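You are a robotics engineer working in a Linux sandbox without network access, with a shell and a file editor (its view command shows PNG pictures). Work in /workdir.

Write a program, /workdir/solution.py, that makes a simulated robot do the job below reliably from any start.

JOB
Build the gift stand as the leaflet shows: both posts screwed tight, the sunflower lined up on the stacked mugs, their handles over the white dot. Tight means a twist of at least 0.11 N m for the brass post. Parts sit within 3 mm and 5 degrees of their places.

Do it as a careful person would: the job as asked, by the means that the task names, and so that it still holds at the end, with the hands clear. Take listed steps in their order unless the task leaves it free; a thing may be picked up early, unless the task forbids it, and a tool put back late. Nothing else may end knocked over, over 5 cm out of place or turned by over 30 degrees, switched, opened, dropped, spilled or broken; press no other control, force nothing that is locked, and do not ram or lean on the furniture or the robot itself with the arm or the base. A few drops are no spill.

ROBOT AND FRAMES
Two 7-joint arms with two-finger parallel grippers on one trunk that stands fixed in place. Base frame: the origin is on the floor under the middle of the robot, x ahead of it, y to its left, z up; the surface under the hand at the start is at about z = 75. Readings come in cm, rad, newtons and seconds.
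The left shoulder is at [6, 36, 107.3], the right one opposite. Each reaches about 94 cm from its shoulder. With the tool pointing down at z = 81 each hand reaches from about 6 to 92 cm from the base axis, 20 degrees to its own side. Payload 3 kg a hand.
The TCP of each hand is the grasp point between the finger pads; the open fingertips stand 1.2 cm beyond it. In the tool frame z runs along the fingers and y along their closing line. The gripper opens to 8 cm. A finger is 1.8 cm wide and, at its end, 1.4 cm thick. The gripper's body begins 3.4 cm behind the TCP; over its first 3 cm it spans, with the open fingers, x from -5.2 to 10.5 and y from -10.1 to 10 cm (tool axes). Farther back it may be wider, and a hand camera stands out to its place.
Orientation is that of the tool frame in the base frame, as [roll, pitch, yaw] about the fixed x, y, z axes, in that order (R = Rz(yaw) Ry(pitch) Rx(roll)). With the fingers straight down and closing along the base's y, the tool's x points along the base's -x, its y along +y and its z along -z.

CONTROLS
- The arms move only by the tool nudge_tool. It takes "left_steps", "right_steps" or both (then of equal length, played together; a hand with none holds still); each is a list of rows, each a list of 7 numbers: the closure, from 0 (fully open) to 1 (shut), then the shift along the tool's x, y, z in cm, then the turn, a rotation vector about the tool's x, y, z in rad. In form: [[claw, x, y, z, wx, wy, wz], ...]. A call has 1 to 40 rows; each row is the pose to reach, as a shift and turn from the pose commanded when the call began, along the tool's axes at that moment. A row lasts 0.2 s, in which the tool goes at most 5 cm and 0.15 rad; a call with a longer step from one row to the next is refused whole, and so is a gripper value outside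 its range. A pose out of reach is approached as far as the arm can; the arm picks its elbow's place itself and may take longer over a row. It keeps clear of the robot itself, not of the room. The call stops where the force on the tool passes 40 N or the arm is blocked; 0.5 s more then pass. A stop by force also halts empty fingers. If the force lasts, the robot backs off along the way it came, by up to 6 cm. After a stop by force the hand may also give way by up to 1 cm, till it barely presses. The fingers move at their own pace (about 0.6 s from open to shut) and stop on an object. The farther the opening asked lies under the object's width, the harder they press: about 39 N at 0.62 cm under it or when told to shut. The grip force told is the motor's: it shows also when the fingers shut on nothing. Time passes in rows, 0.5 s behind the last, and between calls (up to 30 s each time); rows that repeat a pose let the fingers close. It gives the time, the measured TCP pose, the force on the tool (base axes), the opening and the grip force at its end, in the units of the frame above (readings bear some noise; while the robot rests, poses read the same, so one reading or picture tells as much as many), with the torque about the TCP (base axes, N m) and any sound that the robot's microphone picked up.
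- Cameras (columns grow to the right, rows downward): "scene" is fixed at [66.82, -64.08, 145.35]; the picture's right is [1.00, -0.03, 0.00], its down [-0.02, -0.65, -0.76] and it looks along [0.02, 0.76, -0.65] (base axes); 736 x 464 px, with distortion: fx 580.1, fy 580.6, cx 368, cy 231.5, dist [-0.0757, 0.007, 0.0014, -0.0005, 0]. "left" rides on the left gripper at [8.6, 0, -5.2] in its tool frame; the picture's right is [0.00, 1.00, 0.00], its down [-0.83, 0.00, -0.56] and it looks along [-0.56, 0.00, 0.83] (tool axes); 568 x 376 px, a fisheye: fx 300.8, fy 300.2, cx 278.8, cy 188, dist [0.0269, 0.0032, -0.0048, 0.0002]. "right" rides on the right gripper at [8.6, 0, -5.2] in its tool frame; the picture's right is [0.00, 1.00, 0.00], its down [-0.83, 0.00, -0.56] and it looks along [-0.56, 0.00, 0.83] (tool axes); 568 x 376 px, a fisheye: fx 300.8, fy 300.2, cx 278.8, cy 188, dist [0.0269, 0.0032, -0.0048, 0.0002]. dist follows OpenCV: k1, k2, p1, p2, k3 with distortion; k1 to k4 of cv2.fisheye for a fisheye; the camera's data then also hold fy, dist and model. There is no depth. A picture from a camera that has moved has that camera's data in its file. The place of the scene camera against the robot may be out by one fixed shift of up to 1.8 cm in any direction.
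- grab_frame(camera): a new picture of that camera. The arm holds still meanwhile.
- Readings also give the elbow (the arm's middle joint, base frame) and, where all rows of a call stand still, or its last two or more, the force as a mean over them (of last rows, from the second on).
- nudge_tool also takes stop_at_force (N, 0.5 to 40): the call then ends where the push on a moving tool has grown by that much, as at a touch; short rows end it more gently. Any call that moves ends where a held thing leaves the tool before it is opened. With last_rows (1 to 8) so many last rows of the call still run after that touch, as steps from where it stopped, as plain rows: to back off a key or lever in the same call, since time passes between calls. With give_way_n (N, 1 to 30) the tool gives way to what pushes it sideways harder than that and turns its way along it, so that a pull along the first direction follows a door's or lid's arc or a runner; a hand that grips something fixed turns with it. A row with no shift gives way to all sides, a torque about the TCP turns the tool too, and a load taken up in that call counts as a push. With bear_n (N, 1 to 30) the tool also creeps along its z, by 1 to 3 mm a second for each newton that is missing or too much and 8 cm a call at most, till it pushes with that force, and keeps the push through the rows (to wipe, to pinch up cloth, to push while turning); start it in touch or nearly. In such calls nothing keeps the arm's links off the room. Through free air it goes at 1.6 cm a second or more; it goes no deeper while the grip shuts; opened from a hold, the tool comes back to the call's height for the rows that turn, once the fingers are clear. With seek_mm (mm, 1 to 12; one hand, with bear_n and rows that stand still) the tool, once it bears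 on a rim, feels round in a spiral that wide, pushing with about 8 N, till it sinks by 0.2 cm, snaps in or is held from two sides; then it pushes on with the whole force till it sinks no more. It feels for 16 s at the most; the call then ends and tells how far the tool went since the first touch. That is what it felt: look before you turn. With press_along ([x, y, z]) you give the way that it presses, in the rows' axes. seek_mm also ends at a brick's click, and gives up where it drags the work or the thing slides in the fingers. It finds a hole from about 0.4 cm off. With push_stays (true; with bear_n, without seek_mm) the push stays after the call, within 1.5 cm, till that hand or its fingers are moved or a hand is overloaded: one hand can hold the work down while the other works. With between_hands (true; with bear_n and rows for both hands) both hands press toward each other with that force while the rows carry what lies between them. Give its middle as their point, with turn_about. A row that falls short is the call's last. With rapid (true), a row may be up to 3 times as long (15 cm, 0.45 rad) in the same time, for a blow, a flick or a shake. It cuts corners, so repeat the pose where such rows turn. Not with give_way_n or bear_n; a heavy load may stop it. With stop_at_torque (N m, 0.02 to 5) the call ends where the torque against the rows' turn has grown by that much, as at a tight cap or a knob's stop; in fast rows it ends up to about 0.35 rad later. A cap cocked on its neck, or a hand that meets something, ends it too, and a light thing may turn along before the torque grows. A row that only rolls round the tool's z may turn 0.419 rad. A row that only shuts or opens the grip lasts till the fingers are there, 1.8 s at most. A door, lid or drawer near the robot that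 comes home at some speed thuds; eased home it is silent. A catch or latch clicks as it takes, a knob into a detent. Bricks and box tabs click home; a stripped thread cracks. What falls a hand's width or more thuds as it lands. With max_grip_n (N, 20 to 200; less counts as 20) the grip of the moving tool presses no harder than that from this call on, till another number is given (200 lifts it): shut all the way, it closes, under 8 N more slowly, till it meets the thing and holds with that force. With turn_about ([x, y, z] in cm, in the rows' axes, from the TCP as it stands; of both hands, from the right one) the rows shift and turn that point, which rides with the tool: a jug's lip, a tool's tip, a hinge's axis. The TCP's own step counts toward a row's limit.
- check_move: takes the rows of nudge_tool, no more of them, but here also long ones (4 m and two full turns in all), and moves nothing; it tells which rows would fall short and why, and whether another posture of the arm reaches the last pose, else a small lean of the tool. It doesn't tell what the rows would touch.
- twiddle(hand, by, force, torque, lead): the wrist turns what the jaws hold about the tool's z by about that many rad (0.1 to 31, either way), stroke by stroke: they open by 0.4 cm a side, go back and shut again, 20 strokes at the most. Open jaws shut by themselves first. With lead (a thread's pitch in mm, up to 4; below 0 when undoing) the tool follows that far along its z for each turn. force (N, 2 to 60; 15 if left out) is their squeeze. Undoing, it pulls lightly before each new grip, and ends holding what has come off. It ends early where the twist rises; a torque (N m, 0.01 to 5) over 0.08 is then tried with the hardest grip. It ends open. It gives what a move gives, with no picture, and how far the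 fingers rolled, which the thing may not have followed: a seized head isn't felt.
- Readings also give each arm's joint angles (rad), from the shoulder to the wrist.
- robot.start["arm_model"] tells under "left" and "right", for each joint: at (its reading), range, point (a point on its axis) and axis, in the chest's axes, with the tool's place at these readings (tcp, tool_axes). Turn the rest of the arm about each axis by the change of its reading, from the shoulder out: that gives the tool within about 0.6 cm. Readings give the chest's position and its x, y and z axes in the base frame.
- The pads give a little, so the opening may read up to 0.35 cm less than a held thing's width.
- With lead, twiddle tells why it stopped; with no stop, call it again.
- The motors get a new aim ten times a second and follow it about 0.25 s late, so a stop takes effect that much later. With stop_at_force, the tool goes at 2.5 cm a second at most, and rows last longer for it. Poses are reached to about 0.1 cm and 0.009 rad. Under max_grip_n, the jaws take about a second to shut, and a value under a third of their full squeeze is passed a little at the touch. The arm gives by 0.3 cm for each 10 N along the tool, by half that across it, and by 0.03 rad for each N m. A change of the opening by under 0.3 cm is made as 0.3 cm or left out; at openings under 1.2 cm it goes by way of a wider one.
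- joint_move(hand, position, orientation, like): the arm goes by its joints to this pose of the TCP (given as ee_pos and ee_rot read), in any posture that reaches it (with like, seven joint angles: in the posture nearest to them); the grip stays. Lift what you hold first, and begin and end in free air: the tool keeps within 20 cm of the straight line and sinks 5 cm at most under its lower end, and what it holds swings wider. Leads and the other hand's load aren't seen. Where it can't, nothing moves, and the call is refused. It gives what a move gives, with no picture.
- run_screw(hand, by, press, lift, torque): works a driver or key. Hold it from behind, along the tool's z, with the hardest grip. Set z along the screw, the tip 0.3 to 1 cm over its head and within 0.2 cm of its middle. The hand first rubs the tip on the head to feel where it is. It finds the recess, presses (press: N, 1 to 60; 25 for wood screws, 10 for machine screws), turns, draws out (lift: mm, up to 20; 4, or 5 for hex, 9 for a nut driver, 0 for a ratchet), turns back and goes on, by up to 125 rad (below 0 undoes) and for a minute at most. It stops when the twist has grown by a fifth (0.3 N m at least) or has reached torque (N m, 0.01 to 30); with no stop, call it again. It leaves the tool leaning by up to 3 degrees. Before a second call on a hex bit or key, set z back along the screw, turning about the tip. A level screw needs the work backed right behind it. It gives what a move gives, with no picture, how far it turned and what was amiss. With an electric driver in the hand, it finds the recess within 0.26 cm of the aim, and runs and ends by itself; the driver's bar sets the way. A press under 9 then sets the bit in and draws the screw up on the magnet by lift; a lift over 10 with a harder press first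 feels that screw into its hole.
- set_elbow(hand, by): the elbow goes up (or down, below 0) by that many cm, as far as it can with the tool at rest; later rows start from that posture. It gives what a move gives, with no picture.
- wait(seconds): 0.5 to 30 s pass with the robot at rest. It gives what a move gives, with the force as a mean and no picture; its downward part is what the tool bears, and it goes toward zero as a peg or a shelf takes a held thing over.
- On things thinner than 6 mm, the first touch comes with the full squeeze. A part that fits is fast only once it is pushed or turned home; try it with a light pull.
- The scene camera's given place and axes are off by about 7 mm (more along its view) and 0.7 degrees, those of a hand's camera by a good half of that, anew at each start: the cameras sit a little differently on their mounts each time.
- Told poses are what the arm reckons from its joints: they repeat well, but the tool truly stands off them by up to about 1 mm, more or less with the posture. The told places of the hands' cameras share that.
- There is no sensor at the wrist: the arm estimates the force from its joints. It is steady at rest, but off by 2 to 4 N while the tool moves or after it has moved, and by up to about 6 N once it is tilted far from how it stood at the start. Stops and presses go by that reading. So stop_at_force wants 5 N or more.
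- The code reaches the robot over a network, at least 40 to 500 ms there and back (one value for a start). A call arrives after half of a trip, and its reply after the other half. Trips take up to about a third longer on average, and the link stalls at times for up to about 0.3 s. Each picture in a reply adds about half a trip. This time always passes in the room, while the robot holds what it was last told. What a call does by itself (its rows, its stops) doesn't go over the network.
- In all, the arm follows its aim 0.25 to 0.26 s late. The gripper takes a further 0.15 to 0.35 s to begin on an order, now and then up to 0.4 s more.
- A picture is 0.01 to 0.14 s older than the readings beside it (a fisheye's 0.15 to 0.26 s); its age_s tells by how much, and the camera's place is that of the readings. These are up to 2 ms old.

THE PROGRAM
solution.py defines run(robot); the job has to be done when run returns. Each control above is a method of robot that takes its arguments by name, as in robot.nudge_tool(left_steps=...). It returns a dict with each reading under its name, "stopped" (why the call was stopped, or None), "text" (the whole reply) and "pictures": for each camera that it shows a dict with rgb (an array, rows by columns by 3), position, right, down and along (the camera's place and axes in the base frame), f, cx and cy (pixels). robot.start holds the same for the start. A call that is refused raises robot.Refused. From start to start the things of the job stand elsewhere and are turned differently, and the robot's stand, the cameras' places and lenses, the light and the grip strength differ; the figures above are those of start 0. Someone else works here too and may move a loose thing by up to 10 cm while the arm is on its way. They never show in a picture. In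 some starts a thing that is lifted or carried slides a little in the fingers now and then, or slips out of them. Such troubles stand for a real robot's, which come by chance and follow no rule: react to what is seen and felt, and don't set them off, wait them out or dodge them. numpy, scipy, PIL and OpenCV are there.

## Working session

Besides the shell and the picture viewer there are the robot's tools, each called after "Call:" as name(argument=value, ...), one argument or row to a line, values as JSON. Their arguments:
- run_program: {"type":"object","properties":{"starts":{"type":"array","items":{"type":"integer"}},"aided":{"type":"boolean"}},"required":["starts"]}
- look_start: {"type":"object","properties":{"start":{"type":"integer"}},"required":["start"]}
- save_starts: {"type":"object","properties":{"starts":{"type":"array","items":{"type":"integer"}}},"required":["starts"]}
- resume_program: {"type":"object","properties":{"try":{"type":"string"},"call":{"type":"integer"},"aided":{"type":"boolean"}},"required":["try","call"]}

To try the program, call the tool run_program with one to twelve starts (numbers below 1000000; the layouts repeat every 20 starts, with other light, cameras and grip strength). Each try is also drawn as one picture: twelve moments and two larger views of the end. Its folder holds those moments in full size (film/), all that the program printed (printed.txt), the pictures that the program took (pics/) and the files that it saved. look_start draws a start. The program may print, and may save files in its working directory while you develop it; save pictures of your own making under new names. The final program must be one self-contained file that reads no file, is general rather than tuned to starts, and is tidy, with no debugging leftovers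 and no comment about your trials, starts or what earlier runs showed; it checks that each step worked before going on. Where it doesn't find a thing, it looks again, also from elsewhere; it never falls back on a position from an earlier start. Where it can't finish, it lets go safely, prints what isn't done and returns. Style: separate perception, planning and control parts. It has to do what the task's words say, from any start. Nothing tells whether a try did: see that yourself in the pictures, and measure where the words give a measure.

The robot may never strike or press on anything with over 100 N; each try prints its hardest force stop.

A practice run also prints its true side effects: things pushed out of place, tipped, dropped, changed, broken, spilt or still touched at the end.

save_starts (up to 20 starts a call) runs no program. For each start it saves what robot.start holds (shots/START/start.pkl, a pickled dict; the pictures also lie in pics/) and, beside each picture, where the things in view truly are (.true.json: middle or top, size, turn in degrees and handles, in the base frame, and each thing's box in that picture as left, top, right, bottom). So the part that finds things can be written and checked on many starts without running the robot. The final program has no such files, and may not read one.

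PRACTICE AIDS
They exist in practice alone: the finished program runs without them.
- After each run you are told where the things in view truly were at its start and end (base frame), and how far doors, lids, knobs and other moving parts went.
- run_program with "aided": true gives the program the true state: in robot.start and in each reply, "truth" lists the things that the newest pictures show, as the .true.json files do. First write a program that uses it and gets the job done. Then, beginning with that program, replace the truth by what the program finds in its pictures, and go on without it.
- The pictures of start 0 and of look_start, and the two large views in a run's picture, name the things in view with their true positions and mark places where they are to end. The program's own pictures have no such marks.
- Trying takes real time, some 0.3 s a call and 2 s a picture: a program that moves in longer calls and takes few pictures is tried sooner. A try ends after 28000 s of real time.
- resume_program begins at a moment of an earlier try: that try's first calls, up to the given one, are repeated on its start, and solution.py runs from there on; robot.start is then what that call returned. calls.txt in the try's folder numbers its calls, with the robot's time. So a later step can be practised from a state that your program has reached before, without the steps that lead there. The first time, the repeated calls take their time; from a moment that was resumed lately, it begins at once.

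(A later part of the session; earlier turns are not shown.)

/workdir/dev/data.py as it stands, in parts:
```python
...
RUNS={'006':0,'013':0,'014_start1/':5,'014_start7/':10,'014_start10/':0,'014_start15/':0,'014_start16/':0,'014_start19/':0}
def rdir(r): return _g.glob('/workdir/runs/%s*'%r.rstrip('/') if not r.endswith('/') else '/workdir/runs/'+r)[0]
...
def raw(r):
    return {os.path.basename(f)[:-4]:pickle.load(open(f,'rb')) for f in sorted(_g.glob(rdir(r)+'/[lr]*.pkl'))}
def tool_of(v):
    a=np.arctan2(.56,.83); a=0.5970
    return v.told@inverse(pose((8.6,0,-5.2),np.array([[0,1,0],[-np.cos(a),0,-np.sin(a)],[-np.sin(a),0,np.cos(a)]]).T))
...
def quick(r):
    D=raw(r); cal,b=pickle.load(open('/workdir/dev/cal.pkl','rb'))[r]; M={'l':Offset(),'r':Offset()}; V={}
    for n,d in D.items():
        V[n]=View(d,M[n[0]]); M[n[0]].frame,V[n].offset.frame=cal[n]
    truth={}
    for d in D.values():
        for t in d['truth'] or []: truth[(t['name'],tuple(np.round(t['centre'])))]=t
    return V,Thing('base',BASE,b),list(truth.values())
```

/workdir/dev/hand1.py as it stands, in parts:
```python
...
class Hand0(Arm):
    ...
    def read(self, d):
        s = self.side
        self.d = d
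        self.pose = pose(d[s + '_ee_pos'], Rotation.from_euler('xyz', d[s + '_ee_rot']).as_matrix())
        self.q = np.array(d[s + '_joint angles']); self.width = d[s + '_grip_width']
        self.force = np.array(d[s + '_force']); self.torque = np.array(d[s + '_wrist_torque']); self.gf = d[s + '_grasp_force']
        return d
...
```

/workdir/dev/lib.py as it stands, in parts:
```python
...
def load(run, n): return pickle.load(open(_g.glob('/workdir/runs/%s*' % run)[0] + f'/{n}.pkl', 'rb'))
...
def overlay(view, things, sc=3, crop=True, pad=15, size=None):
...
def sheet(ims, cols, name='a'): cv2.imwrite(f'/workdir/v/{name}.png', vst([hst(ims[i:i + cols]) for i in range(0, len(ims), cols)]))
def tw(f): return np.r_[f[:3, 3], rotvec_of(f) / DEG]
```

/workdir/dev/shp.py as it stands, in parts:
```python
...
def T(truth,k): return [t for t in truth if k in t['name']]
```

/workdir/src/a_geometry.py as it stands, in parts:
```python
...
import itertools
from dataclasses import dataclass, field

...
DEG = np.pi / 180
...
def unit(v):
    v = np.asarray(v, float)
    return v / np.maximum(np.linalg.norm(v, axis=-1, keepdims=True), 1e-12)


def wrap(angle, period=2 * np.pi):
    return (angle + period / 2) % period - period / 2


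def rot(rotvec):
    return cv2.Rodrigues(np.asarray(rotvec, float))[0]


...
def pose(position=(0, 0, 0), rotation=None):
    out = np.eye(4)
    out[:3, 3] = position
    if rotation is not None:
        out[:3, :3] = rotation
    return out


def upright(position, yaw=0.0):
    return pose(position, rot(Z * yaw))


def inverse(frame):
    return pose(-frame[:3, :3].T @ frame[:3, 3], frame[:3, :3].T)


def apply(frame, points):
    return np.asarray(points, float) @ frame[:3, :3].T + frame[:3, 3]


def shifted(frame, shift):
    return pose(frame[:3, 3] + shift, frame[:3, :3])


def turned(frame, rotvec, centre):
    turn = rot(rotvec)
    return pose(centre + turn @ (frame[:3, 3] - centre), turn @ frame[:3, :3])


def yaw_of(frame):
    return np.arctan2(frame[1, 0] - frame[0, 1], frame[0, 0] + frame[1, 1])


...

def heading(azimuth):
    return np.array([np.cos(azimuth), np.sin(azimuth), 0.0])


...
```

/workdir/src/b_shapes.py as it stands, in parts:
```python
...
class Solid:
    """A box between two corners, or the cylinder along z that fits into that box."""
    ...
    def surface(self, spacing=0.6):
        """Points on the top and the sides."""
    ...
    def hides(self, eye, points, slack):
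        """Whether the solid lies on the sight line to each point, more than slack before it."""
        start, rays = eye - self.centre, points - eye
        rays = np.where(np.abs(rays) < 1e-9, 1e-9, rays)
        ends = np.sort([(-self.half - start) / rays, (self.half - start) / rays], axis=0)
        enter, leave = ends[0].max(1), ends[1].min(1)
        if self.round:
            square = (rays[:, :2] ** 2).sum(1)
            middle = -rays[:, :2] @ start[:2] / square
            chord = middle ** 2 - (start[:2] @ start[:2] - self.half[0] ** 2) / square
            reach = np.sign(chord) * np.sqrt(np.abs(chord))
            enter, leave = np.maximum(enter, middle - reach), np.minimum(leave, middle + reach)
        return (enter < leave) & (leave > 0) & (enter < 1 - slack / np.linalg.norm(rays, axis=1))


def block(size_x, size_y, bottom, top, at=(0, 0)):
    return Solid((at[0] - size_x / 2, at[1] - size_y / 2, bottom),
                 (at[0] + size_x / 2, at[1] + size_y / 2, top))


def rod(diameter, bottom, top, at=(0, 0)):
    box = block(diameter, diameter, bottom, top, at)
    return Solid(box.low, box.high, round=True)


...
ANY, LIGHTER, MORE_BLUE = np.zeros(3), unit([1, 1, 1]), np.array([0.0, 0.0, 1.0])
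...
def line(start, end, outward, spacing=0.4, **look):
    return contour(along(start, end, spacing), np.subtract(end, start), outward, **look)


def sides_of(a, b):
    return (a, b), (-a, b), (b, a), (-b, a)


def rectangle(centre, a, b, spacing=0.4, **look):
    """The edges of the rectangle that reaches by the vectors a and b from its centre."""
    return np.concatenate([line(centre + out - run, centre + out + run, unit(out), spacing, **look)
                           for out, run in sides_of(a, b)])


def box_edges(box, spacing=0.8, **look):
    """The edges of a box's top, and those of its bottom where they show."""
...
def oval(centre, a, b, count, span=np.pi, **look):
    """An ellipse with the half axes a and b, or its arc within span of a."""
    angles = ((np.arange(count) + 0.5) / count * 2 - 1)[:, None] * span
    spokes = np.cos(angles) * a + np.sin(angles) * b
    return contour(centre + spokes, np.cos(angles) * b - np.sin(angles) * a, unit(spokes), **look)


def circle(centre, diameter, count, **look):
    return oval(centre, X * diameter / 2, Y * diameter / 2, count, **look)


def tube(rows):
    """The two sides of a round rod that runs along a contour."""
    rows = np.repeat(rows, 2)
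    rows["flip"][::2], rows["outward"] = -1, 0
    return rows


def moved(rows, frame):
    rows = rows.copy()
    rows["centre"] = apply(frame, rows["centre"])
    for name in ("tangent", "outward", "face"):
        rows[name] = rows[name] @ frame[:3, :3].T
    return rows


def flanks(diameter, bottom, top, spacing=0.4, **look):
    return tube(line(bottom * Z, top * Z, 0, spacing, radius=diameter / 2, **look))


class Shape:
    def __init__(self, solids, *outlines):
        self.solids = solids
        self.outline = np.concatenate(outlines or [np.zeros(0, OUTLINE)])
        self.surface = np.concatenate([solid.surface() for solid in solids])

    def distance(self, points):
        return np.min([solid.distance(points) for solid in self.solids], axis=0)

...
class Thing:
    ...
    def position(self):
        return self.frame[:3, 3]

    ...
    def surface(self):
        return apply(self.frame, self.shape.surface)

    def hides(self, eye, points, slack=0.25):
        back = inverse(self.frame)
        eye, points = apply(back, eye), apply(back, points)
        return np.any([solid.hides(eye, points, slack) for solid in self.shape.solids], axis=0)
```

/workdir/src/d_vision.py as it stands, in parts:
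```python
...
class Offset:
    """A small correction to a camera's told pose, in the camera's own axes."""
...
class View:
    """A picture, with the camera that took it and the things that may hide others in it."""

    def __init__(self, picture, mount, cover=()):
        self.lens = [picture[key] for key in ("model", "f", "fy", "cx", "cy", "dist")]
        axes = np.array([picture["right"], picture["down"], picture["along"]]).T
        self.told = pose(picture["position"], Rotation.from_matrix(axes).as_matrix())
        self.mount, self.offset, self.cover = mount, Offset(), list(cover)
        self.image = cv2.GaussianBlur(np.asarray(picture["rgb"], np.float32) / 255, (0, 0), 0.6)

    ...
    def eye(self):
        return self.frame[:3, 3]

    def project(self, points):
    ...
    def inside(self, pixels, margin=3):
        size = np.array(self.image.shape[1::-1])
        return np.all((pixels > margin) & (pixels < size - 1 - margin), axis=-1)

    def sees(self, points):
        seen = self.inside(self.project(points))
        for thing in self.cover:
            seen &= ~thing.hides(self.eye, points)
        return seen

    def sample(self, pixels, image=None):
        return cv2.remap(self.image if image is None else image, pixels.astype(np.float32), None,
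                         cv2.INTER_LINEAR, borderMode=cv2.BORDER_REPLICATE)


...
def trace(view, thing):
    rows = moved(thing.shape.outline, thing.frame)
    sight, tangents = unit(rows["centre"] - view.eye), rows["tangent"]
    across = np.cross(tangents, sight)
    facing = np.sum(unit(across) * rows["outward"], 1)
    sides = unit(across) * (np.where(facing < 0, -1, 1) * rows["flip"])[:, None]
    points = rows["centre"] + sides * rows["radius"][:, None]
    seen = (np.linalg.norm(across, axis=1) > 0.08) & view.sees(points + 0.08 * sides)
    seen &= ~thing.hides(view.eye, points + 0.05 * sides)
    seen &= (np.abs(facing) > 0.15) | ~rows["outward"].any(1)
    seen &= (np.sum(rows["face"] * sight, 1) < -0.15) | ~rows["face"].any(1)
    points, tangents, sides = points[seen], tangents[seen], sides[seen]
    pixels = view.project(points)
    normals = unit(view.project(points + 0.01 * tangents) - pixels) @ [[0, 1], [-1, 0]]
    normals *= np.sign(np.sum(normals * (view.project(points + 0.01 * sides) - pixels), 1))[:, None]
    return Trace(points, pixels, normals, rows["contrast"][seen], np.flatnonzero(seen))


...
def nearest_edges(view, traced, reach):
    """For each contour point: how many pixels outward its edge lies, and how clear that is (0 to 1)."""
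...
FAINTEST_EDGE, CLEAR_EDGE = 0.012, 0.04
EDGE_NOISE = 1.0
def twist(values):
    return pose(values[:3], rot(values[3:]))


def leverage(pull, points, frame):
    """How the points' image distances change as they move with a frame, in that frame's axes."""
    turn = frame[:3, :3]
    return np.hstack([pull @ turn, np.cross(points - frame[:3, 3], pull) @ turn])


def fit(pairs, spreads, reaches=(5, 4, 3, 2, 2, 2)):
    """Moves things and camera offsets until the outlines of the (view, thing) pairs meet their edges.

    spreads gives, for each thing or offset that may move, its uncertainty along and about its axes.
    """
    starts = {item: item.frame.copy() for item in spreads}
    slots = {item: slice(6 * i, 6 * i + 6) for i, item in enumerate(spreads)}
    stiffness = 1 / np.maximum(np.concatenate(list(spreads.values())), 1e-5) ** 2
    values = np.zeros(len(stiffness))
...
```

View /workdir/v/a.png

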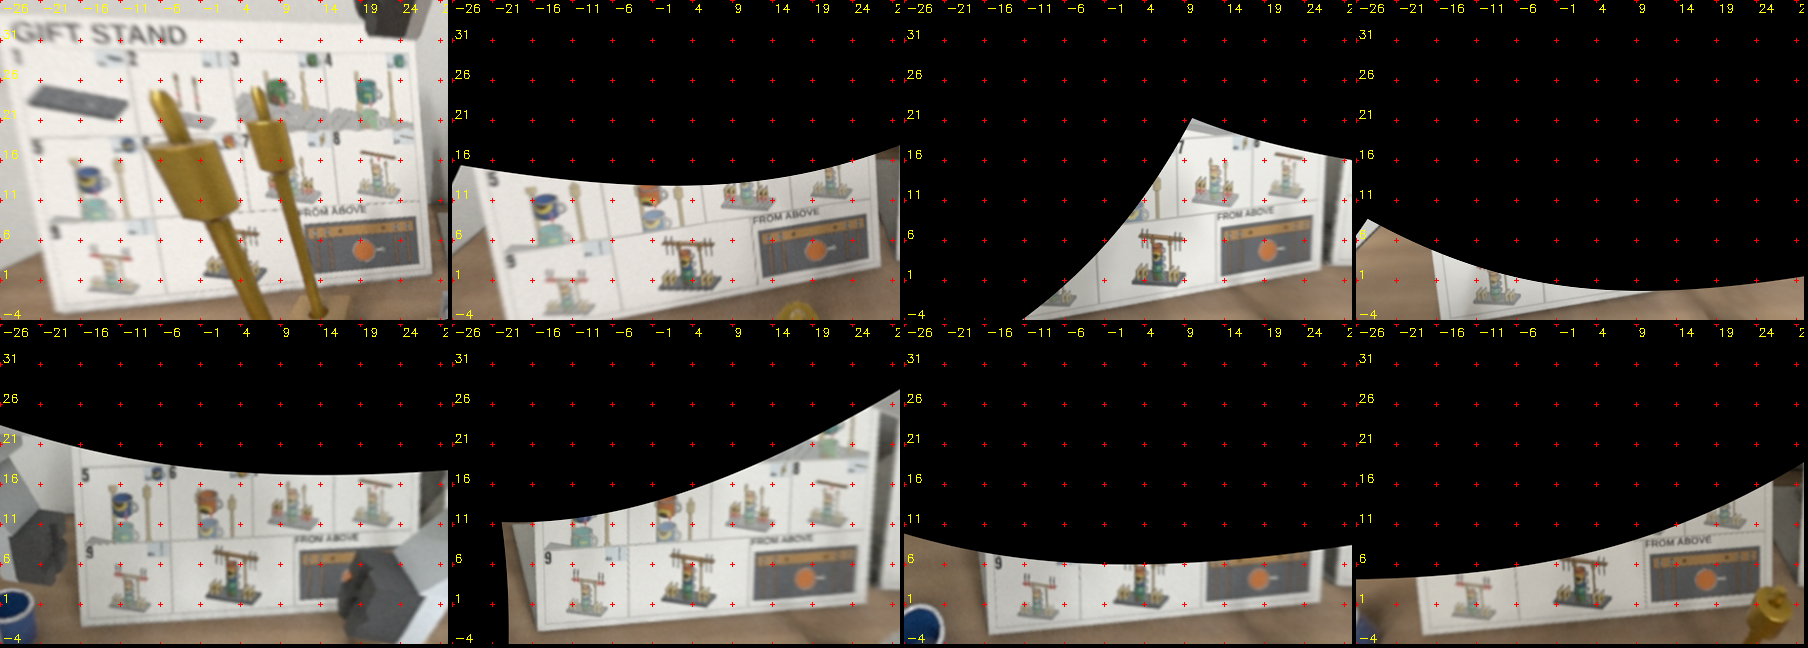

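```bash
cd /workdir; cat > src/c_kit.py <<'E'


# ======================================================================================
# The kit: the shapes of its parts, each standing on z = 0 of its own frame
# ======================================================================================

STUDS = [(3.6, 5.0), (3.6, -5.0)]
RECESS = (-1.4, 0.0)
SLOTS = [(-1.6, y) for y in (7.6, -7.6, 10.6, -10.6)]
BASE_HEIGHT = 2.0
BASE = Shape(
    [block(11.6, 26, -BASE_HEIGHT, 0), *(rod(0.55, 0, 1.2, stud) for stud in STUDS)],
    rectangle((0, 0, 0), 5.8 * X, 13 * Y, 0.8),
    circle((-1.4, -4.3, 0.04), 1.2, 24, contrast=LIGHTER),
    *(rectangle((*slot, 0), 3.56 * X, 0.3 * Y, contrast=-LIGHTER) for slot in SLOTS))

POST = Shape(
    [rod(1.3, 0, 3), rod(0.95, 3, 16.3), rod(2.1, 16.3, 19.1), rod(0.66, 19.1, 20.6)],
    flanks(1.3, 0, 2.9, 0.2, contrast=-MORE_BLUE),
    flanks(0.95, 3.3, 15.9, 0.6, contrast=-MORE_BLUE),
    flanks(2.1, 16.5, 19.1, 0.25, contrast=-MORE_BLUE),
    flanks(0.66, 19.1, 20.2, 0.25, contrast=-MORE_BLUE),
    circle((0, 0, 0), 1.3, 16, contrast=-MORE_BLUE),
    circle((0, 0, 19.1), 2.1, 20))

MUG = Shape(
    [rod(5.5, 0, 5), block(1.8, 0.6, 1.1, 4.5, (3.6, 0))],
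    tube(circle((0, 0, 5), 5.09, 36, radius=0.22, contrast=LIGHTER)),
    tube(oval((2.75, 0, 2.83), 1.52 * X, 1.4 * Z, 14, 1.25, radius=0.3)),
    flanks(5.5, 0.6, 4.5),
    *(line((2.66, y, 0.6), (2.66, y, 4.5), unit([-0.2, y, 0]), face=unit([2.66, y, 0])) for y in (0.72, -0.72)))

COASTER = Shape(
    [block(7, 0.5, 0, 7)],
    *(oval(3.5 * Z + 0.25 * face, 1.25 * X, 1.25 * Z, 24, contrast=-LIGHTER, face=face) for face in (Y, -Y)),
    *(line(3.5 * Z + out - run + depth * face, 3.5 * Z + out + run + depth * face, outward, **look)
      for face in (Y, -Y) for out, run in sides_of(3.5 * X, 3.5 * Z) for depth, outward, look in (
          (0.15, face, dict(contrast=-MORE_BLUE, face=unit(out))), (0.25, unit(out), dict(face=-unit(out))))))

SPOON = Shape(
    [rod(0.5, 0, 7.3), rod(1.25, 7.3, 7.7), block(1.5, 0.4, 7.7, 10.4)],
    flanks(0.53, 0.2, 7.2),
    circle((0, 0, 7.55), 0.87, 20, radius=0.18, contrast=MORE_BLUE),
    oval((0, 0, 8.9), 1.5 * Z, 0.86 * X, 24, 2.6, radius=0.1))

PIN_HOLES, SPOON_HOLES = (5.0, -5.0), (8.0, -8.0, 10.7, -10.7)
BAR = Shape(
    [block(2.4, 24.4, 0, 1.2)],
    box_edges(block(2.4, 24.4, 0, 1.2), contrast=LIGHTER),
    *(circle((0, y, 1.2), 0.75, 12, contrast=-LIGHTER) for y in PIN_HOLES + SPOON_HOLES))


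def boxes(*solids):
    return Shape(solids, *(box_edges(solid) for solid in solids))


BAR_REST = boxes(block(5, 1, 0, 1.2, (0, 6)), block(5, 1, 0, 1.2, (0, -6)), block(1, 11, 0, 0.4, (2, 0)))
POST_RACK = boxes(block(11.6, 5, 0, 4))
SPOON_RACK = boxes(block(13, 3, 0, 4.5))
COASTER_RACK = boxes(block(9, 13.2, 0, 1.6))
E
cat >> src/d_vision.py <<'E'


def grain(view, blur):
    """Which way the edges run, as doubled angles, in a blurred picture without the lens's distortion."""
    if blur not in view.grains:
        across, down = np.meshgrid(*(np.arange(-half, half + 1) / view.lens[1] for half in FLAT_HALF))
        pixels = view.project(apply(view.frame, np.stack([across, down, np.ones_like(down)], -1)))
        flat = view.sample(pixels)
        gx, gy = (cv2.Sobel(flat, -1, *order) / 8 for order in ((1, 0), (0, 1)))
        doubled = np.stack([np.sum(gy * gy - gx * gx, -1), np.sum(-2 * gx * gy, -1)], -1)
        doubled /= np.linalg.norm(doubled, axis=-1, keepdims=True) + (CLEAR_EDGE / 2) ** 2
        doubled *= view.inside(pixels)[..., None]
        view.grains[blur] = np.tanh(cv2.GaussianBlur(doubled, (0, 0), blur) * (1 + 0.3 * blur))
    return view.grains[blur]


FLAT_HALF = (470, 300)


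def agreement(views, shape, frames, shifts, step):
    """For each frame moved by each shift: how well the pictures' edges run along the shape's outline."""
    outline = shape.outline[np.unique(np.linspace(0, len(shape.outline) - 1, 70).astype(int))]
    scores = np.zeros((len(frames), len(shifts)))
    for view in views:
        focal, back = np.float32(view.lens[1]), inverse(view.frame)
        range_ = np.linalg.norm(frames[0][:3, 3] + shifts.mean(0) - view.eye)
        edges = grain(view, max(1, round(0.5 * step * float(focal) / range_)))
        moves = (shifts @ back[:3, :3].T).T.astype(np.float32)[:, :, None]
        for score, frame in zip(scores, frames):
            rows = moved(outline, back @ frame)
            centre, tangent, face = (rows[name].T.astype(np.float32) for name in ("centre", "tangent", "face"))
            x, y, z = moves + centre[:, None]
            dx, dy = tangent[0] * z - x * tangent[2], tangent[1] * z - y * tangent[2]
            length = np.hypot(dx, dy) + 1e-6
            dx, dy, scale = dx / length, dy / length, focal / np.maximum(z, 0.1)
            side = (rows["radius"] * rows["flip"]).astype(np.float32)
            found = cv2.remap(edges, (x - side * dy) * scale + FLAT_HALF[0], (y + side * dx) * scale + FLAT_HALF[1],
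                              cv2.INTER_LINEAR)
            shown = x * face[0] + y * face[1] + z * face[2] <= 0
            score += np.mean(shown * (found[..., 0] * (dx * dx - dy * dy) + found[..., 1] * 2 * dx * dy), 1)
    return scores / len(views)


def lattice(reach, step, a=X, b=Y):
    """Shifts along two directions, as far as the reach (one number, or one for each direction)."""
    u, v = np.meshgrid(*(np.arange(-(far // step), far // step + 1) * step for far in np.broadcast_to(reach, 2)))
    return u.reshape(-1, 1) * a + v.reshape(-1, 1) * b


def spins(frame, span, step, axis=Z, centre=None):
    centre = frame[:3, 3] if centre is None else centre
    return [turned(frame, axis * angle, centre) for angle in np.arange(-(span // step), span // step + 1) * step]


def guesses(views, shape, frames, shifts, step, count):
    """The best agreeing poses that lie well apart."""
    scores = agreement(views, shape, frames, shifts, step)
    best, found = scores.max(0), []
    for _ in range(count):
        index = np.argmax(best)
        if np.isfinite(best[index]):
            found.append(shifted(frames[np.argmax(scores[:, index])], shifts[index]))
        best[np.linalg.norm(shifts - shifts[index], axis=1) < 4 * step] = -np.inf
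    return found
E
python3 - <<'E'
s=open('/workdir/src/d_vision.py').read()
s=s.replace('''    def __init__(self, picture, mount, cover=()):''','''    def __init__(self, picture, mount, arms, things):''')
s=s.replace('''        self.mount, self.offset, self.cover = mount, Offset(), list(cover)
''','''        self.mount, self.offset, self.arms, self.things, self.grains = mount, Offset(), arms, things, {}
''')
s=s.replace('''    def sees(self, points):
        seen = self.inside(self.project(points))
        for thing in self.cover:
            seen &= ~thing.hides(self.eye, points)
        return seen''','''    def sees(self, points, name=None):
        seen = self.inside(self.project(points))
        for thing in (*self.arms, *self.things.values()):
            if thing.name != name and seen.any():
                seen &= ~thing.hides(self.eye, points)
        return seen''').replace("view.sees(points + 0.08 * sides)","view.sees(points + 0.08 * sides, thing.name)")
open('/workdir/src/d_vision.py','w').write(s)
s=open('/workdir/src/b_shapes.py').read()
s=s.replace('''        self.surface = np.concatenate([solid.surface() for solid in solids])
''','''        self.surface = np.concatenate([solid.surface() for solid in solids])
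        self.centre = (self.surface.min(0) + self.surface.max(0)) / 2
        self.radius = np.linalg.norm(self.surface - self.centre, axis=1).max()
''').replace('''        eye, points = apply(back, eye), apply(back, points)
        return np.any(''','''        eye, points = apply(back, eye), apply(back, points)
        if np.linalg.norm(np.cross(unit(points - eye), self.shape.centre - eye), axis=1).min() > self.shape.radius:
            return np.zeros(len(points), bool)
        return np.any(''')
open('/workdir/src/b_shapes.py','w').write(s)
s=open('/workdir/dev/data.py').read()
s=s.replace("V[n]=View(d,M[n[0]]); M","V[n]=View(d,M[n[0]],[],W); V[n].arms=[Thing('hand',hand_shape(8),tool_of(V[n]))]; M").replace("V={}\n","V={}; W={}\n")
open('/workdir/dev/data.py','w').write(s)
E
cat > src/c_robot.py <<'E'


# ======================================================================================
# The robot's shape
# ======================================================================================

FULL_OPENING = 8.0
CAMERA_AT = np.array([8.6, 0, -5.2])
FINGER = [(1.45, -0.7, 1.2), (1.95, -2.0, -0.7), (2.5, -3.5, -2.0)]
HAND_BODY = [Solid((-1.7, -10.2, -5), (1.7, 10.2, -3.4)), Solid((-2.5, -10.2, -7.5), (2.5, 10.2, -5)),
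             Solid((-3.1, -10.3, -12.6), (3.1, 10.3, -7.5)), Solid((-5.3, -1.7, -9.4), (-2, 1.7, -4.7)),
             Solid((7.4, -1.3, -8.4), (11, 1.3, -5)), Solid((3, -0.6, -10), (8, 0.6, -7)), rod(9, -25, -12.6)]

# The edges of the open fingers' pads, as the hand's own camera sees them.
PADS = Shape(
    [block(0.1, 0.1, -20, -19)],
    *(edge for side in (4.9, -4.9) for edge in (
        line((0.875, side, -0.5), (0.875, side, 0.91), side * Y, 0.17, contrast=-LIGHTER),
        line((0.875, side, -0.5), (-0.875, side, -0.5), side * Y, 0.2, contrast=-LIGHTER),
        line((0.875, 0.84 * side, 0.91), (0.875, side, 0.91), X + Z, 0.15),
        line((-1.04, 0.84 * side, -0.5), (-1.04, side, -0.5), -X - Z, 0.2))))


@lru_cache
def hand_shape(opening):
    return Shape([Solid((-0.9, side * opening / 2, back), (0.9, side * (opening / 2 + thickness), front))
                  for side in (1, -1) for thickness, back, front in FINGER] + HAND_BODY)
E
sed -i 's/^from dataclasses import dataclass, field/from dataclasses import dataclass, field\nfrom functools import lru_cache/' src/a_geometry.py
cat > /tmp/m.py <<'E'
from shp import *
def leaflet(W=42,H=32,lean=35*DEG*20):
    up=rot(Y*lean/20)@Z
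    return Shape([block(.1,.1,-9,-8)],rectangle(up*H/2,Y*W/2,up*H/2,1.5,contrast=LIGHTER))
ims=[];pairs=[];S={}
for r in RUNS:
    V,base,truth=quick(r); t0=time.time()
    vs=[v for n,v in V.items() if n in('l1','l2','r1','r2','r3','l3','r5')]
    best=[]
    for lean in (25,30,35,40):
      for W,H in ((42,29.7),(42,33),(45,33)):
        sh=leaflet(W,H,lean*DEG*20); fr=spins(upright((97,base.position[1]-6,75)),.35,.035); sf=lattice((6,8),.7)
        sc=agreement(vs,sh,fr,sf,.7); i,j=np.unravel_index(sc.argmax(),sc.shape); best.append((sc.max(),lean,W,H,shifted(fr[i],sf[j])))
    b=max(best,key=lambda b:b[0]); print(r,np.round(b[:4],2),tw(b[4]),round(time.time()-t0,1))
    t=Thing('l',leaflet(b[2],b[3],b[1]*DEG*20),b[4])
    if len(ims)<8: ims+=[overlay(V[n],[t],size=(460,300),crop=False) for n in ('l2','r2')]
sheet(ims,4)
E
./py /tmp/m.py
```

```text
006 [ 0.31 25.   42.   29.7 ] [96.3  -7.37 75.    0.    0.   10.03] 6.0
013 [ 0.35 25.   42.   29.7 ] [96.3  -7.3  75.    0.    0.   10.03] 4.7
014_start1/ [ 0.33 25.   42.   29.7 ] [98.4   1.85 75.    0.    0.   -6.02] 4.6
014_start7/ [ 0.3 25.  42.  29.7] [101.9   15.18  75.     0.     0.    -4.01] 4.8
014_start10/ [ 0.24 40.   42.   29.7 ] [101.2    5.15  75.     0.     0.     0.  ] 4.5
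014_start15/ [ 0.36 30.   42.   29.7 ] [96.3  -5.33 75.    0.    0.    6.02] 4.3
014_start16/ [ 0.31 30.   42.   29.7 ] [101.2   -0.37  75.     0.     0.     2.01] 4.9
014_start19/ [ 0.28 25.   42.   29.7 ] [102.6    4.51  75.     0.     0.    -2.01] 4.4
```

View /workdir/v/a.png

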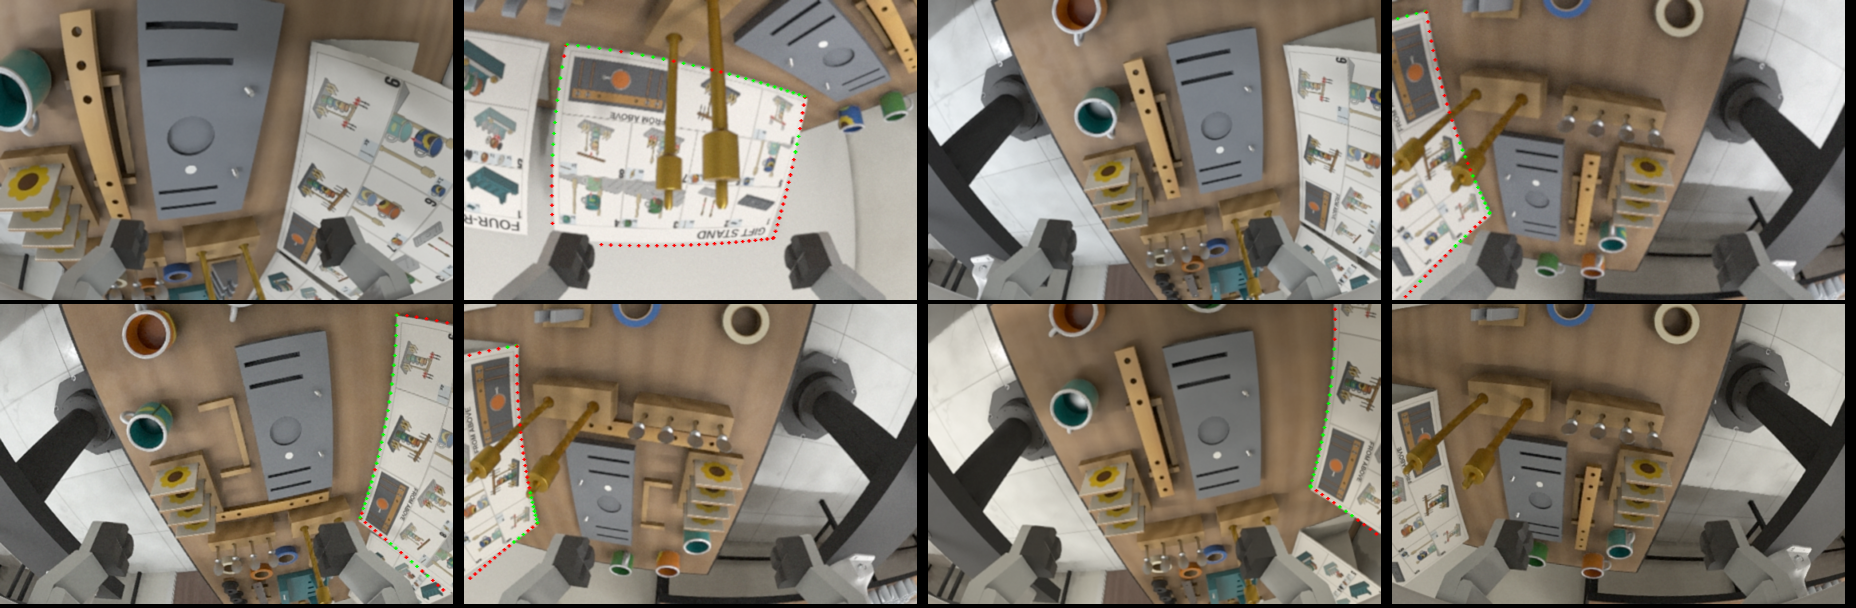

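```bash
cd /workdir; python3 - <<'E'
s=open('/workdir/src/b_shapes.py').read()
s=s.replace('''        return (enter < leave) & (leave > 0) & (enter < 1 - slack / np.linalg.norm(rays, axis=1))''','''        length = np.linalg.norm(rays, axis=1)
        return (enter < leave) & (enter * length > 1.5) & (enter * length < length - slack)''')
open('/workdir/src/b_shapes.py','w').write(s)

s=open('/workdir/src/d_vision.py').read()
a=s.index('def fit('); b=s.index('def grain(')
s=s[:a]+'''def fit(pairs, freedoms, reaches=(4, 3, 2, 2, 2)):
    """Moves things and camera offsets until the outlines of the (view, thing) pairs meet their edges.

    freedoms gives, for each thing or offset that may move, the twists by which it is uncertain.
    """
    starts = {item: item.frame.copy() for item in freedoms}
    slots = {item: slice(6 * i, 6 * i + 6) for i, item in enumerate(freedoms)}
    values = np.zeros(6 * len(freedoms))
    for reach in reaches:
        normal, drift = np.eye(len(values)), -values
        for view, thing in pairs:
            traced = trace(view, thing)
            if not len(traced.points):
                continue
            misses, clarity = nearest_edges(view, traced, reach)
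            shifts = view.project(traced.points[:, None] + 0.01 * np.eye(3)) - traced.pixels[:, None]
            pull = np.einsum("ijk,ik->ij", shifts, traced.normals) / 0.01
            rows = np.zeros((len(pull), len(values)))
            for item, frame, sign in ((thing, thing.frame, 1), (view.mount, view.frame, -1),
                                      (view.offset, view.frame, -1)):
                if item in slots:
                    rows[:, slots[item]] = sign * leverage(pull, traced.points, frame) @ freedoms[item]
            weights = clarity / (1 + (misses / (0.15 * reach ** 1.7)) ** 2) / EDGE_NOISE ** 2
            normal += rows.T @ (rows * weights[:, None])
            drift += rows.T @ (weights * misses)
        values += np.linalg.solve(normal, drift)
        for item, start in starts.items():
            item.frame = start @ twist(freedoms[item] @ values[slots[item]])


def freedom(shifts, turns, about=None):
    """Uncertainties along and about the axes of a pose, which is given in the item's own frame."""
    about = pose() if about is None else about
    axes = about[:3, :3]
    return np.block([[axes * shifts, np.cross(about[:3, 3], axes.T).T * turns], [0 * axes, axes * turns]])


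def on_level(frame, shift=0.5, turn=0.1, tilt=0.0):
    """The freedom of a thing that rests on a level surface."""
    return freedom((shift, shift, 0.01), (tilt, tilt, turn), pose(rotation=frame[:3, :3].T))


def support(views, thing):
    """The share of a thing's visible outline that lies on an edge."""
    hits = []
    for view in views:
        traced = trace(view, thing)
        if len(traced.points):
            misses, clarity = nearest_edges(view, traced, 2)
            hits.extend(clarity * (np.abs(misses) < 0.9))
    return np.sum(hits) / max(len(hits), 20)


'''+s[b:]
open('/workdir/src/d_vision.py','w').write(s)
E
cat >> src/c_kit.py <<'E'
LEAFLET = Shape([block(0.4, 42, 0, 29.7, (0.2, 0))], rectangle(14.85 * Z, 21 * Y, 14.85 * Z, 1.5, contrast=LIGHTER))
LEAFLET_LEAN = 25 * DEG

# Each rack with the name and the shape of what it holds, and the places of those parts in it.
RACKS = {
    "post rack": (POST_RACK, "post", POST, [(x, 0, 0.4) for x in (-3.4, 3.4)]),
    "spoon rack": (SPOON_RACK, "spoon", SPOON, [(x, 0, 0.4) for x in (-4.95, -1.65, 1.65, 4.95)]),
    "coaster rack": (COASTER_RACK, "coaster", COASTER, [(0, y, 0.4) for y in (-4.95, -1.65, 1.65, 4.95)])}
MUG_HUES = {"green mug": 110, "teal mug": 178, "blue mug": 220, "orange mug": 22}
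E
cat > src/e_scene.py <<'E'


# ======================================================================================
# Perception: finding the kit
# ======================================================================================

TABLE_GUESS = np.array([76.0, 0.0, 75.0])
TABLE_REACH = (24, 42)
MOUNT_FREEDOM = freedom((0.4, 0.4, 0.8), 0.01)
SCENE_FREEDOM = freedom(1.0, 0.012)
POSE_FREEDOM = freedom(0.06, 0.001)


def sharpen(views, thing, reach, span, tilt=0.0):
    """Settles a thing that rests within a reach and a turn of its assumed pose; gives its support."""
    step = max(0.15, reach / 6)
    frames = spins(thing.frame, span, min(0.3, 1.5 * step / thing.shape.radius))
    thing.frame = guesses(views, thing.shape, frames, lattice(reach, step), step, 1)[0]
    fit([(view, thing) for view in views], {thing: on_level(thing.frame, tilt=tilt)})
    return support(views, thing)


def candidates(views, name, shape, rest, reach, span=np.pi, step=0.8, count=6):
    """Things that the pictures may show around a resting pose, as (support, thing), the best first."""
    turn = min(0.3, 1.5 * step / shape.radius)
    found = [Thing(name, shape, frame) for frame in
             guesses(views, shape, spins(rest, span, turn), lattice(reach, step), step, count)]
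    return sorted(((sharpen(views, thing, 1.2 * step, min(span, 1.2 * turn)), thing) for thing in found),
                  key=lambda pair: -pair[0])


def hue_of(views, mug):
    """The hue of a mug's inner wall, in degrees."""
    wall = apply(mug.frame, circle((0, 0, 4.0), 4.6, 24)["centre"])
    colours = []
    for view in views:
        seen = view.sees(wall, mug.name) & (np.sum((apply(mug.frame, 4 * Z) - wall) * (view.eye - wall), 1) > 0)
        colours += list(view.sample(view.project(wall)[None])[0][seen])
    return cv2.cvtColor(np.float32([[np.median(colours or [ANY], axis=0)]]), cv2.COLOR_RGB2HSV)[0, 0, 0]


def calibrate(views, tools, base):
    """Fits the hand cameras' mounts and the base together to the base's and the finger pads' edges."""
    mounts = {view.mount: MOUNT_FREEDOM for view in views}
    pads = [(View(view.picture, view.mount, [], {}), Thing("pads", PADS, tool)) for view, tool in zip(views, tools)]
    base.frame = guesses(views, BASE, spins(base.frame, 0.1, 0.04), lattice(4, 0.7), 0.7, 1)[0]
    pairs = [(view, base) for view in views]
    fit(pairs, {**mounts, base: on_level(base.frame)}, (14, 14, 12, 10, 8, 6, 5, 4, 3))
    loose = {**mounts, base: freedom(1, (0.001, 0.001, 0.05)), **{view.offset: POSE_FREEDOM for view in views}}
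    fit(pairs, loose, (3, 2, 2))
    for view in views:
        view.offset.frame = pose()
    fit(pairs + pads, loose, (8, 6, 5, 4, 3, 2, 2, 2))
E
sed -i 's/        self.lens = \[picture\[key\]/        self.picture = picture\n        self.lens = [picture[key]/' src/d_vision.py
cat > /tmp/m.py <<'E'
from data import *
import lib
for r in list(RUNS)[1:]:
    D=raw(r); M={'l':Offset(),'r':Offset()}; W={}; t0=time.time()
    st=int(rdir(r).split('start')[1]); S=pickle.load(open(f'shots/{st}/start.pkl','rb'))
    sv=View(S['pictures']['scene'],Offset(),[],W)
    c=candidates([sv],'base',BASE,upright(TABLE_GUESS+2*Z),TABLE_REACH); base=c[0][1]
    print(r,'scene',[round(float(x[0]),2) for x in c[:3]],tw(base.frame)[[0,1,5]],round(time.time()-t0,1))
    V=[View(d,M[n[0]],[],W) for n,d in D.items() if n[1]!='0']; tools=[tool_of(v) for v in V]
    for v,t in zip(V,tools): v.arms=[Thing('hand',hand_shape(8),t)]
    calibrate(V,tools,base); W['base']=base
    print('  base',tw(base.frame),np.round([support([v],base) for v in V],1),round(time.time()-t0,1))
    T=TABLE_GUESS*[1,1,0]+(base.position[2]-2)*Z
    def rep(n,c,k=3): print('  ',n,[round(float(x[0]),2) for x in c[:k]],tw(c[0][1].frame)[[0,1,5]],round(time.time()-t0,1))
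    for n,(sh,pn,ps,pl) in RACKS.items():
        loaded=Shape(sh.solids,sh.outline,*(moved(ps.outline[::3],pose(p)) for p in pl))
        c=candidates(V,n,loaded,upright(T),TABLE_REACH,np.pi/2); rep(n,c); W[n]=Thing(n,sh,c[0][1].frame)
        for i,p in enumerate(pl): W[pn+str(i)]=Thing(pn+str(i),ps,W[n].frame@pose(p))
    c=candidates(V,'mug',MUG,upright(T),TABLE_REACH,0,count=10)
    c=sorted([(sharpen(V,t,.3,np.pi),t) for _,t in c],key=lambda p:-p[0]); rep('mug',c,6)
    print('     ',[(round(float(hue_of(V,t))),tw(t.frame)[[0,1,5]].round(1).tolist()) for _,t in c[:4]])
    rep('rest',candidates(V,'rest',BAR_REST,upright(T),TABLE_REACH))
    for h in (0,1.2): rep('bar',candidates(V,'bar',BAR,upright(T+h*Z),TABLE_REACH,np.pi/2))
    rep('leaflet',candidates(V,'l',LEAFLET,pose(base.position+[18,0,-2],rot(Y*LEAFLET_LEAN)),(10,20),.35))
    if len(sys.argv)>1: break
E
time ./py /tmp/m.py 1
```

```text
013 scene [0.67, 0.44, 0.44] [82.57  4.51 -0.66] 4.4
  base [81.9   3.6  77.05  0.03 -0.    0.17] [1. 1. 1. 1. 1. 1. 1. 1.] 8.6
   post rack [0.71, 0.3, 0.18] [ 85.21 -16.89   0.17] 18.1
   spoon rack [0.23, 0.19, 0.19] [ 84.96 -33.57 -74.1 ] 26.2
   coaster rack [0.49, 0.37, 0.37] [63.23 -3.96  0.11] 37.1
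   mug [0.92, 0.91, 0.87, 0.78, 0.26, 0.2] [  67.59   23.93 -113.13] 46.4
      [(24, [67.6, 23.9, -113.1]), (125, [78.8, 27.3, 168.8]), (181, [65.1, 10.6, -80.6]), (215, [88.8, 26.3, 133.3])]
   rest [0.47, 0.43, 0.41] [  78.69    2.4  -179.75] 58.1
   bar [0.2, 0.2, 0.18] [54.09 -9.22  0.1 ] 69.6
   bar [0.95, 0.59, 0.57] [71.51  3.57  0.14] 81.6
   leaflet [0.79, 0.59, 0.59] [95.99 -7.21  9.63] 85.6
real	1m26.778s
user	1m26.436s
sys	0m6.588s
```

```bash
cd /workdir; cat > /tmp/m.py <<'E'
from data import *
import lib
for r in list(RUNS)[1:]:
    V,base,truth=quick(r); V=[v for n,v in V.items() if n[1]!='0']; s=RUNS[r]
    T=np.array([76,s-15,75.]); sh,pn,ps,pl=RACKS['spoon rack']; out=[]
    top=rectangle(4.5*Z,6.5*X,1.5*Y,.6)
    for loaded,step in ((Shape(sh.solids,sh.outline,*(moved(ps.outline[::3],pose(p)) for p in pl)),.8),(sh,.8),(sh,.5),(Shape(sh.solids,top),.5)):
        g=guesses(V,loaded,spins(upright(T),np.pi/2,1.5*step/7),lattice((22,22),step),step,30)
        d=[np.linalg.norm(f[:2,3]-[69.85,-17+s])<1.6 and abs(wrap(yaw_of(f),np.pi))<.2 for f in g]
        out.append(d.index(True) if any(d) else None)
    print(r,out)
v=V[-1]; g=grain(v,4); m=np.linalg.norm(g,axis=-1); a=(np.arctan2(g[...,1],g[...,0])/np.pi*90+90)
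cv2.imwrite('v/a.png',cv2.cvtColor(np.stack([a,255+0*a,np.clip(m*255,0,255)],-1).astype(np.uint8),cv2.COLOR_HSV2BGR))
E
time ./py /tmp/m.py 1
```

```text
013 [10, 5, 0, 0]
014_start1/ [4, 11, 0, 0]
014_start7/ [14, 4, 0, 0]
014_start10/ [7, 0, 0, 0]
014_start15/ [7, 1, 0, 2]
014_start16/ [4, 0, 0, 0]
014_start19/ [12, 6, 0, 0]
real	2m49.529s
user	2m58.933s
sys	0m8.610s
```

View /workdir/v/a.png

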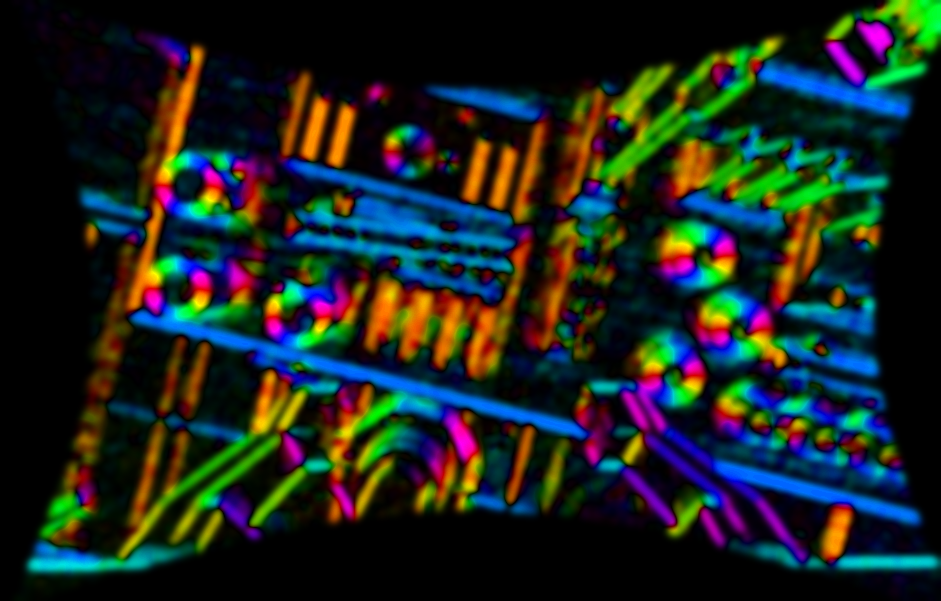

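```bash
cd /workdir; python3 - <<'E'
s=open('/workdir/src/d_vision.py').read()
a=s.index('def guesses(')
s=s[:a]+'''def guesses(views, shape, frames, shifts, step, count=1):
    """The best agreeing poses that lie well apart, as (agreement, pose)."""
    scores = agreement(views, shape, frames, shifts, step)
    best, found = scores.max(0), []
    while len(found) < count and best.max() > -1:
        index = np.argmax(best)
        found.append((best[index], shifted(frames[np.argmax(scores[:, index])], shifts[index])))
        best[np.linalg.norm(shifts - shifts[index], axis=1) < 3 * step] = -1
    return found
'''
s=s.replace('''    outline = shape.outline[np.unique(np.linspace(0, len(shape.outline) - 1, 70).astype(int))]
''','''    outline = shape.outline[::(len(shape.outline) // (40 if len(shifts) > 1000 else 100)) | 1]
''')
open('/workdir/src/d_vision.py','w').write(s)
s=open('/workdir/src/e_scene.py').read()
a=s.index('def sharpen('); b=s.index('def hue_of')
s=s[:a]+'''def sweep(views, shape, frame, reach, span, step, count=1):
    """The best guesses for a thing that rests within a reach and a turn of a pose."""
    frames = spins(frame, span, min(0.25, 1.5 * step / shape.radius))
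    return guesses(views, shape, frames, lattice(reach, step), step, count)


def settle(views, thing, tilt=0.0):
    fit([(view, thing) for view in views], {thing: on_level(thing.frame, tilt=tilt)})
    return support(views, thing)


def candidates(views, name, shape, rest, reach, span=np.pi, count=4):
    """Things that the pictures may show around a resting pose, as (support, thing), the best first."""
    rough = sweep(views, shape, rest, reach, span, 0.8, 10 * count)
    finer = [sweep(views, shape, frame, 0.8, min(span, 1.2 / shape.radius), 0.25)[0] for _, frame in rough]
    things = [Thing(name, shape, frame) for _, frame in best_first(finer)[:count]]
    return best_first([(settle(views, thing), thing) for thing in things])


'''+s[b:]
s=s.replace("guesses(views, BASE, spins(base.frame, 0.1, 0.04), lattice(4, 0.7), 0.7, 1)[0]","sweep(views, BASE, base.frame, 4, 0.1, 0.6)[0][1]")
open('/workdir/src/e_scene.py','w').write(s)
s=open('/workdir/src/a_geometry.py').read()
s=s.replace('''def heading(''','''def best_first(scored):
    return sorted(scored, key=lambda pair: -pair[0])


def heading(''').rstrip()+'\n'
open('/workdir/src/a_geometry.py','w').write(s)
s=open('/tmp/m.py').read()
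E
cat > dev/surv.py <<'E'
from data import *
for r in list(RUNS)[1:][int(sys.argv[1])::2]:
    D=raw(r); M={'l':Offset(),'r':Offset()}; W={}; t0=time.time()
    st=int(rdir(r).split('start')[1]); S=pickle.load(open(f'shots/{st}/start.pkl','rb'))
    sv=View(S['pictures']['scene'],Offset(),[],W); out=[r]
    def rep(n,c,k=2): out.append('%s %s %s'%(n,' '.join('%.2f'%x[0] for x in c[:k]),tw(c[0][1].frame)[[0,1,5]].round(1)))
    c=candidates([sv],'base',BASE,upright(TABLE_GUESS+2*Z),TABLE_REACH); base=c[0][1]; rep('scene',c)
    V=[View(d,M[n[0]],[],W) for n,d in D.items() if n[1]!='0']; tools=[tool_of(v) for v in V]
    for v,t in zip(V,tools): v.arms=[Thing('hand',hand_shape(8),t)]
    calibrate(V,tools,base); W['base']=base; rep('base',[(min(support([v],base) for v in V),base)])
    T=TABLE_GUESS*[1,1,0]+(base.position[2]-2)*Z
    for n,(sh,pn,ps,pl) in RACKS.items():
        c=candidates(V,n,sh,upright(T),TABLE_REACH,np.pi/2); rep(n[:4],c); W[n]=c[0][1]
        for i,p in enumerate(pl): W[pn+str(i)]=Thing(pn+str(i),ps,W[n].frame@pose(p))
        out.append(str(np.round([settle(V,W[pn+str(i)],.03) for i in range(len(pl))],1)))
    c=candidates(V,'mug',MUG,upright(T),TABLE_REACH,0,count=6)
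    for _,t in c: t.frame=sweep(V,MUG,t.frame,0,np.pi,.25)[0][1]
    c=best_first([(settle(V,t),t) for _,t in c]); rep('mug',c,6); out.append(str([(round(float(hue_of(V,t))),round(yaw_of(t.frame)/DEG)) for _,t in c[:4]]))
    c=best_first(candidates(V,'bar',BAR,upright(T),TABLE_REACH,np.pi/2)+candidates(V,'bar',BAR,upright(T+1.2*Z),TABLE_REACH,np.pi/2)); rep('bar',c); W['bar']=c[0][1]
    rep('rest',candidates(V,'rest',BAR_REST,upright(T),TABLE_REACH))
    rep('leaf',candidates(V,'l',LEAFLET,pose(base.position+[18,0,-2],rot(Y*LEAFLET_LEAN)),(10,20),.35))
    print(' | '.join(out),round(time.time()-t0))
E
./py dev/surv.py 0 > /tmp/o0 & ./py dev/surv.py 1 > /tmp/o1; wait; cat /tmp/o0 /tmp/o1 | sed 's/  */ /g'
```

```text
013 | scene 0.67 0.44 [82.6 4.5 -0.7] | base 0.97 [81.9 3.6 0.2] | post 0.79 0.55 [ 85.2 -16.9 0.2] | [0.7 0.7] | spoo 0.78 0.59 [ 69.7 -16.9 0.1] | [0.7 0.7 0.7 0.7] | coas 0.54 0.00 [63.2 -3.8 0.1] | [0.5 0.5 0.5 0.6] | mug 0.92 0.91 0.87 0.78 0.26 0.14 [ 67.6 23.9 -113.2] | [(24, -113), (126, 169), (181, -81), (215, 133)] | bar 0.58 0.57 [71.5 0.8 0.1] | rest 0.42 0.41 [ 82.7 -6.9 -90.9] | leaf 0.78 0.70 [96. -7.2 9.6] 51Traceback (most recent call last):
  File "/workdir/dev/surv.py", line 4, in <module>
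    st=int(rdir(r).split('start')[1]); S=pickle.load(open(f'shots/{st}/start.pkl','rb'))
ValueError: invalid literal for int() with base 10: '1/'
Traceback (most recent call last):
  File "/workdir/dev/surv.py", line 4, in <module>
    st=int(rdir(r).split('start')[1]); S=pickle.load(open(f'shots/{st}/start.pkl','rb'))
ValueError: invalid literal for int() with base 10: '7/'
```

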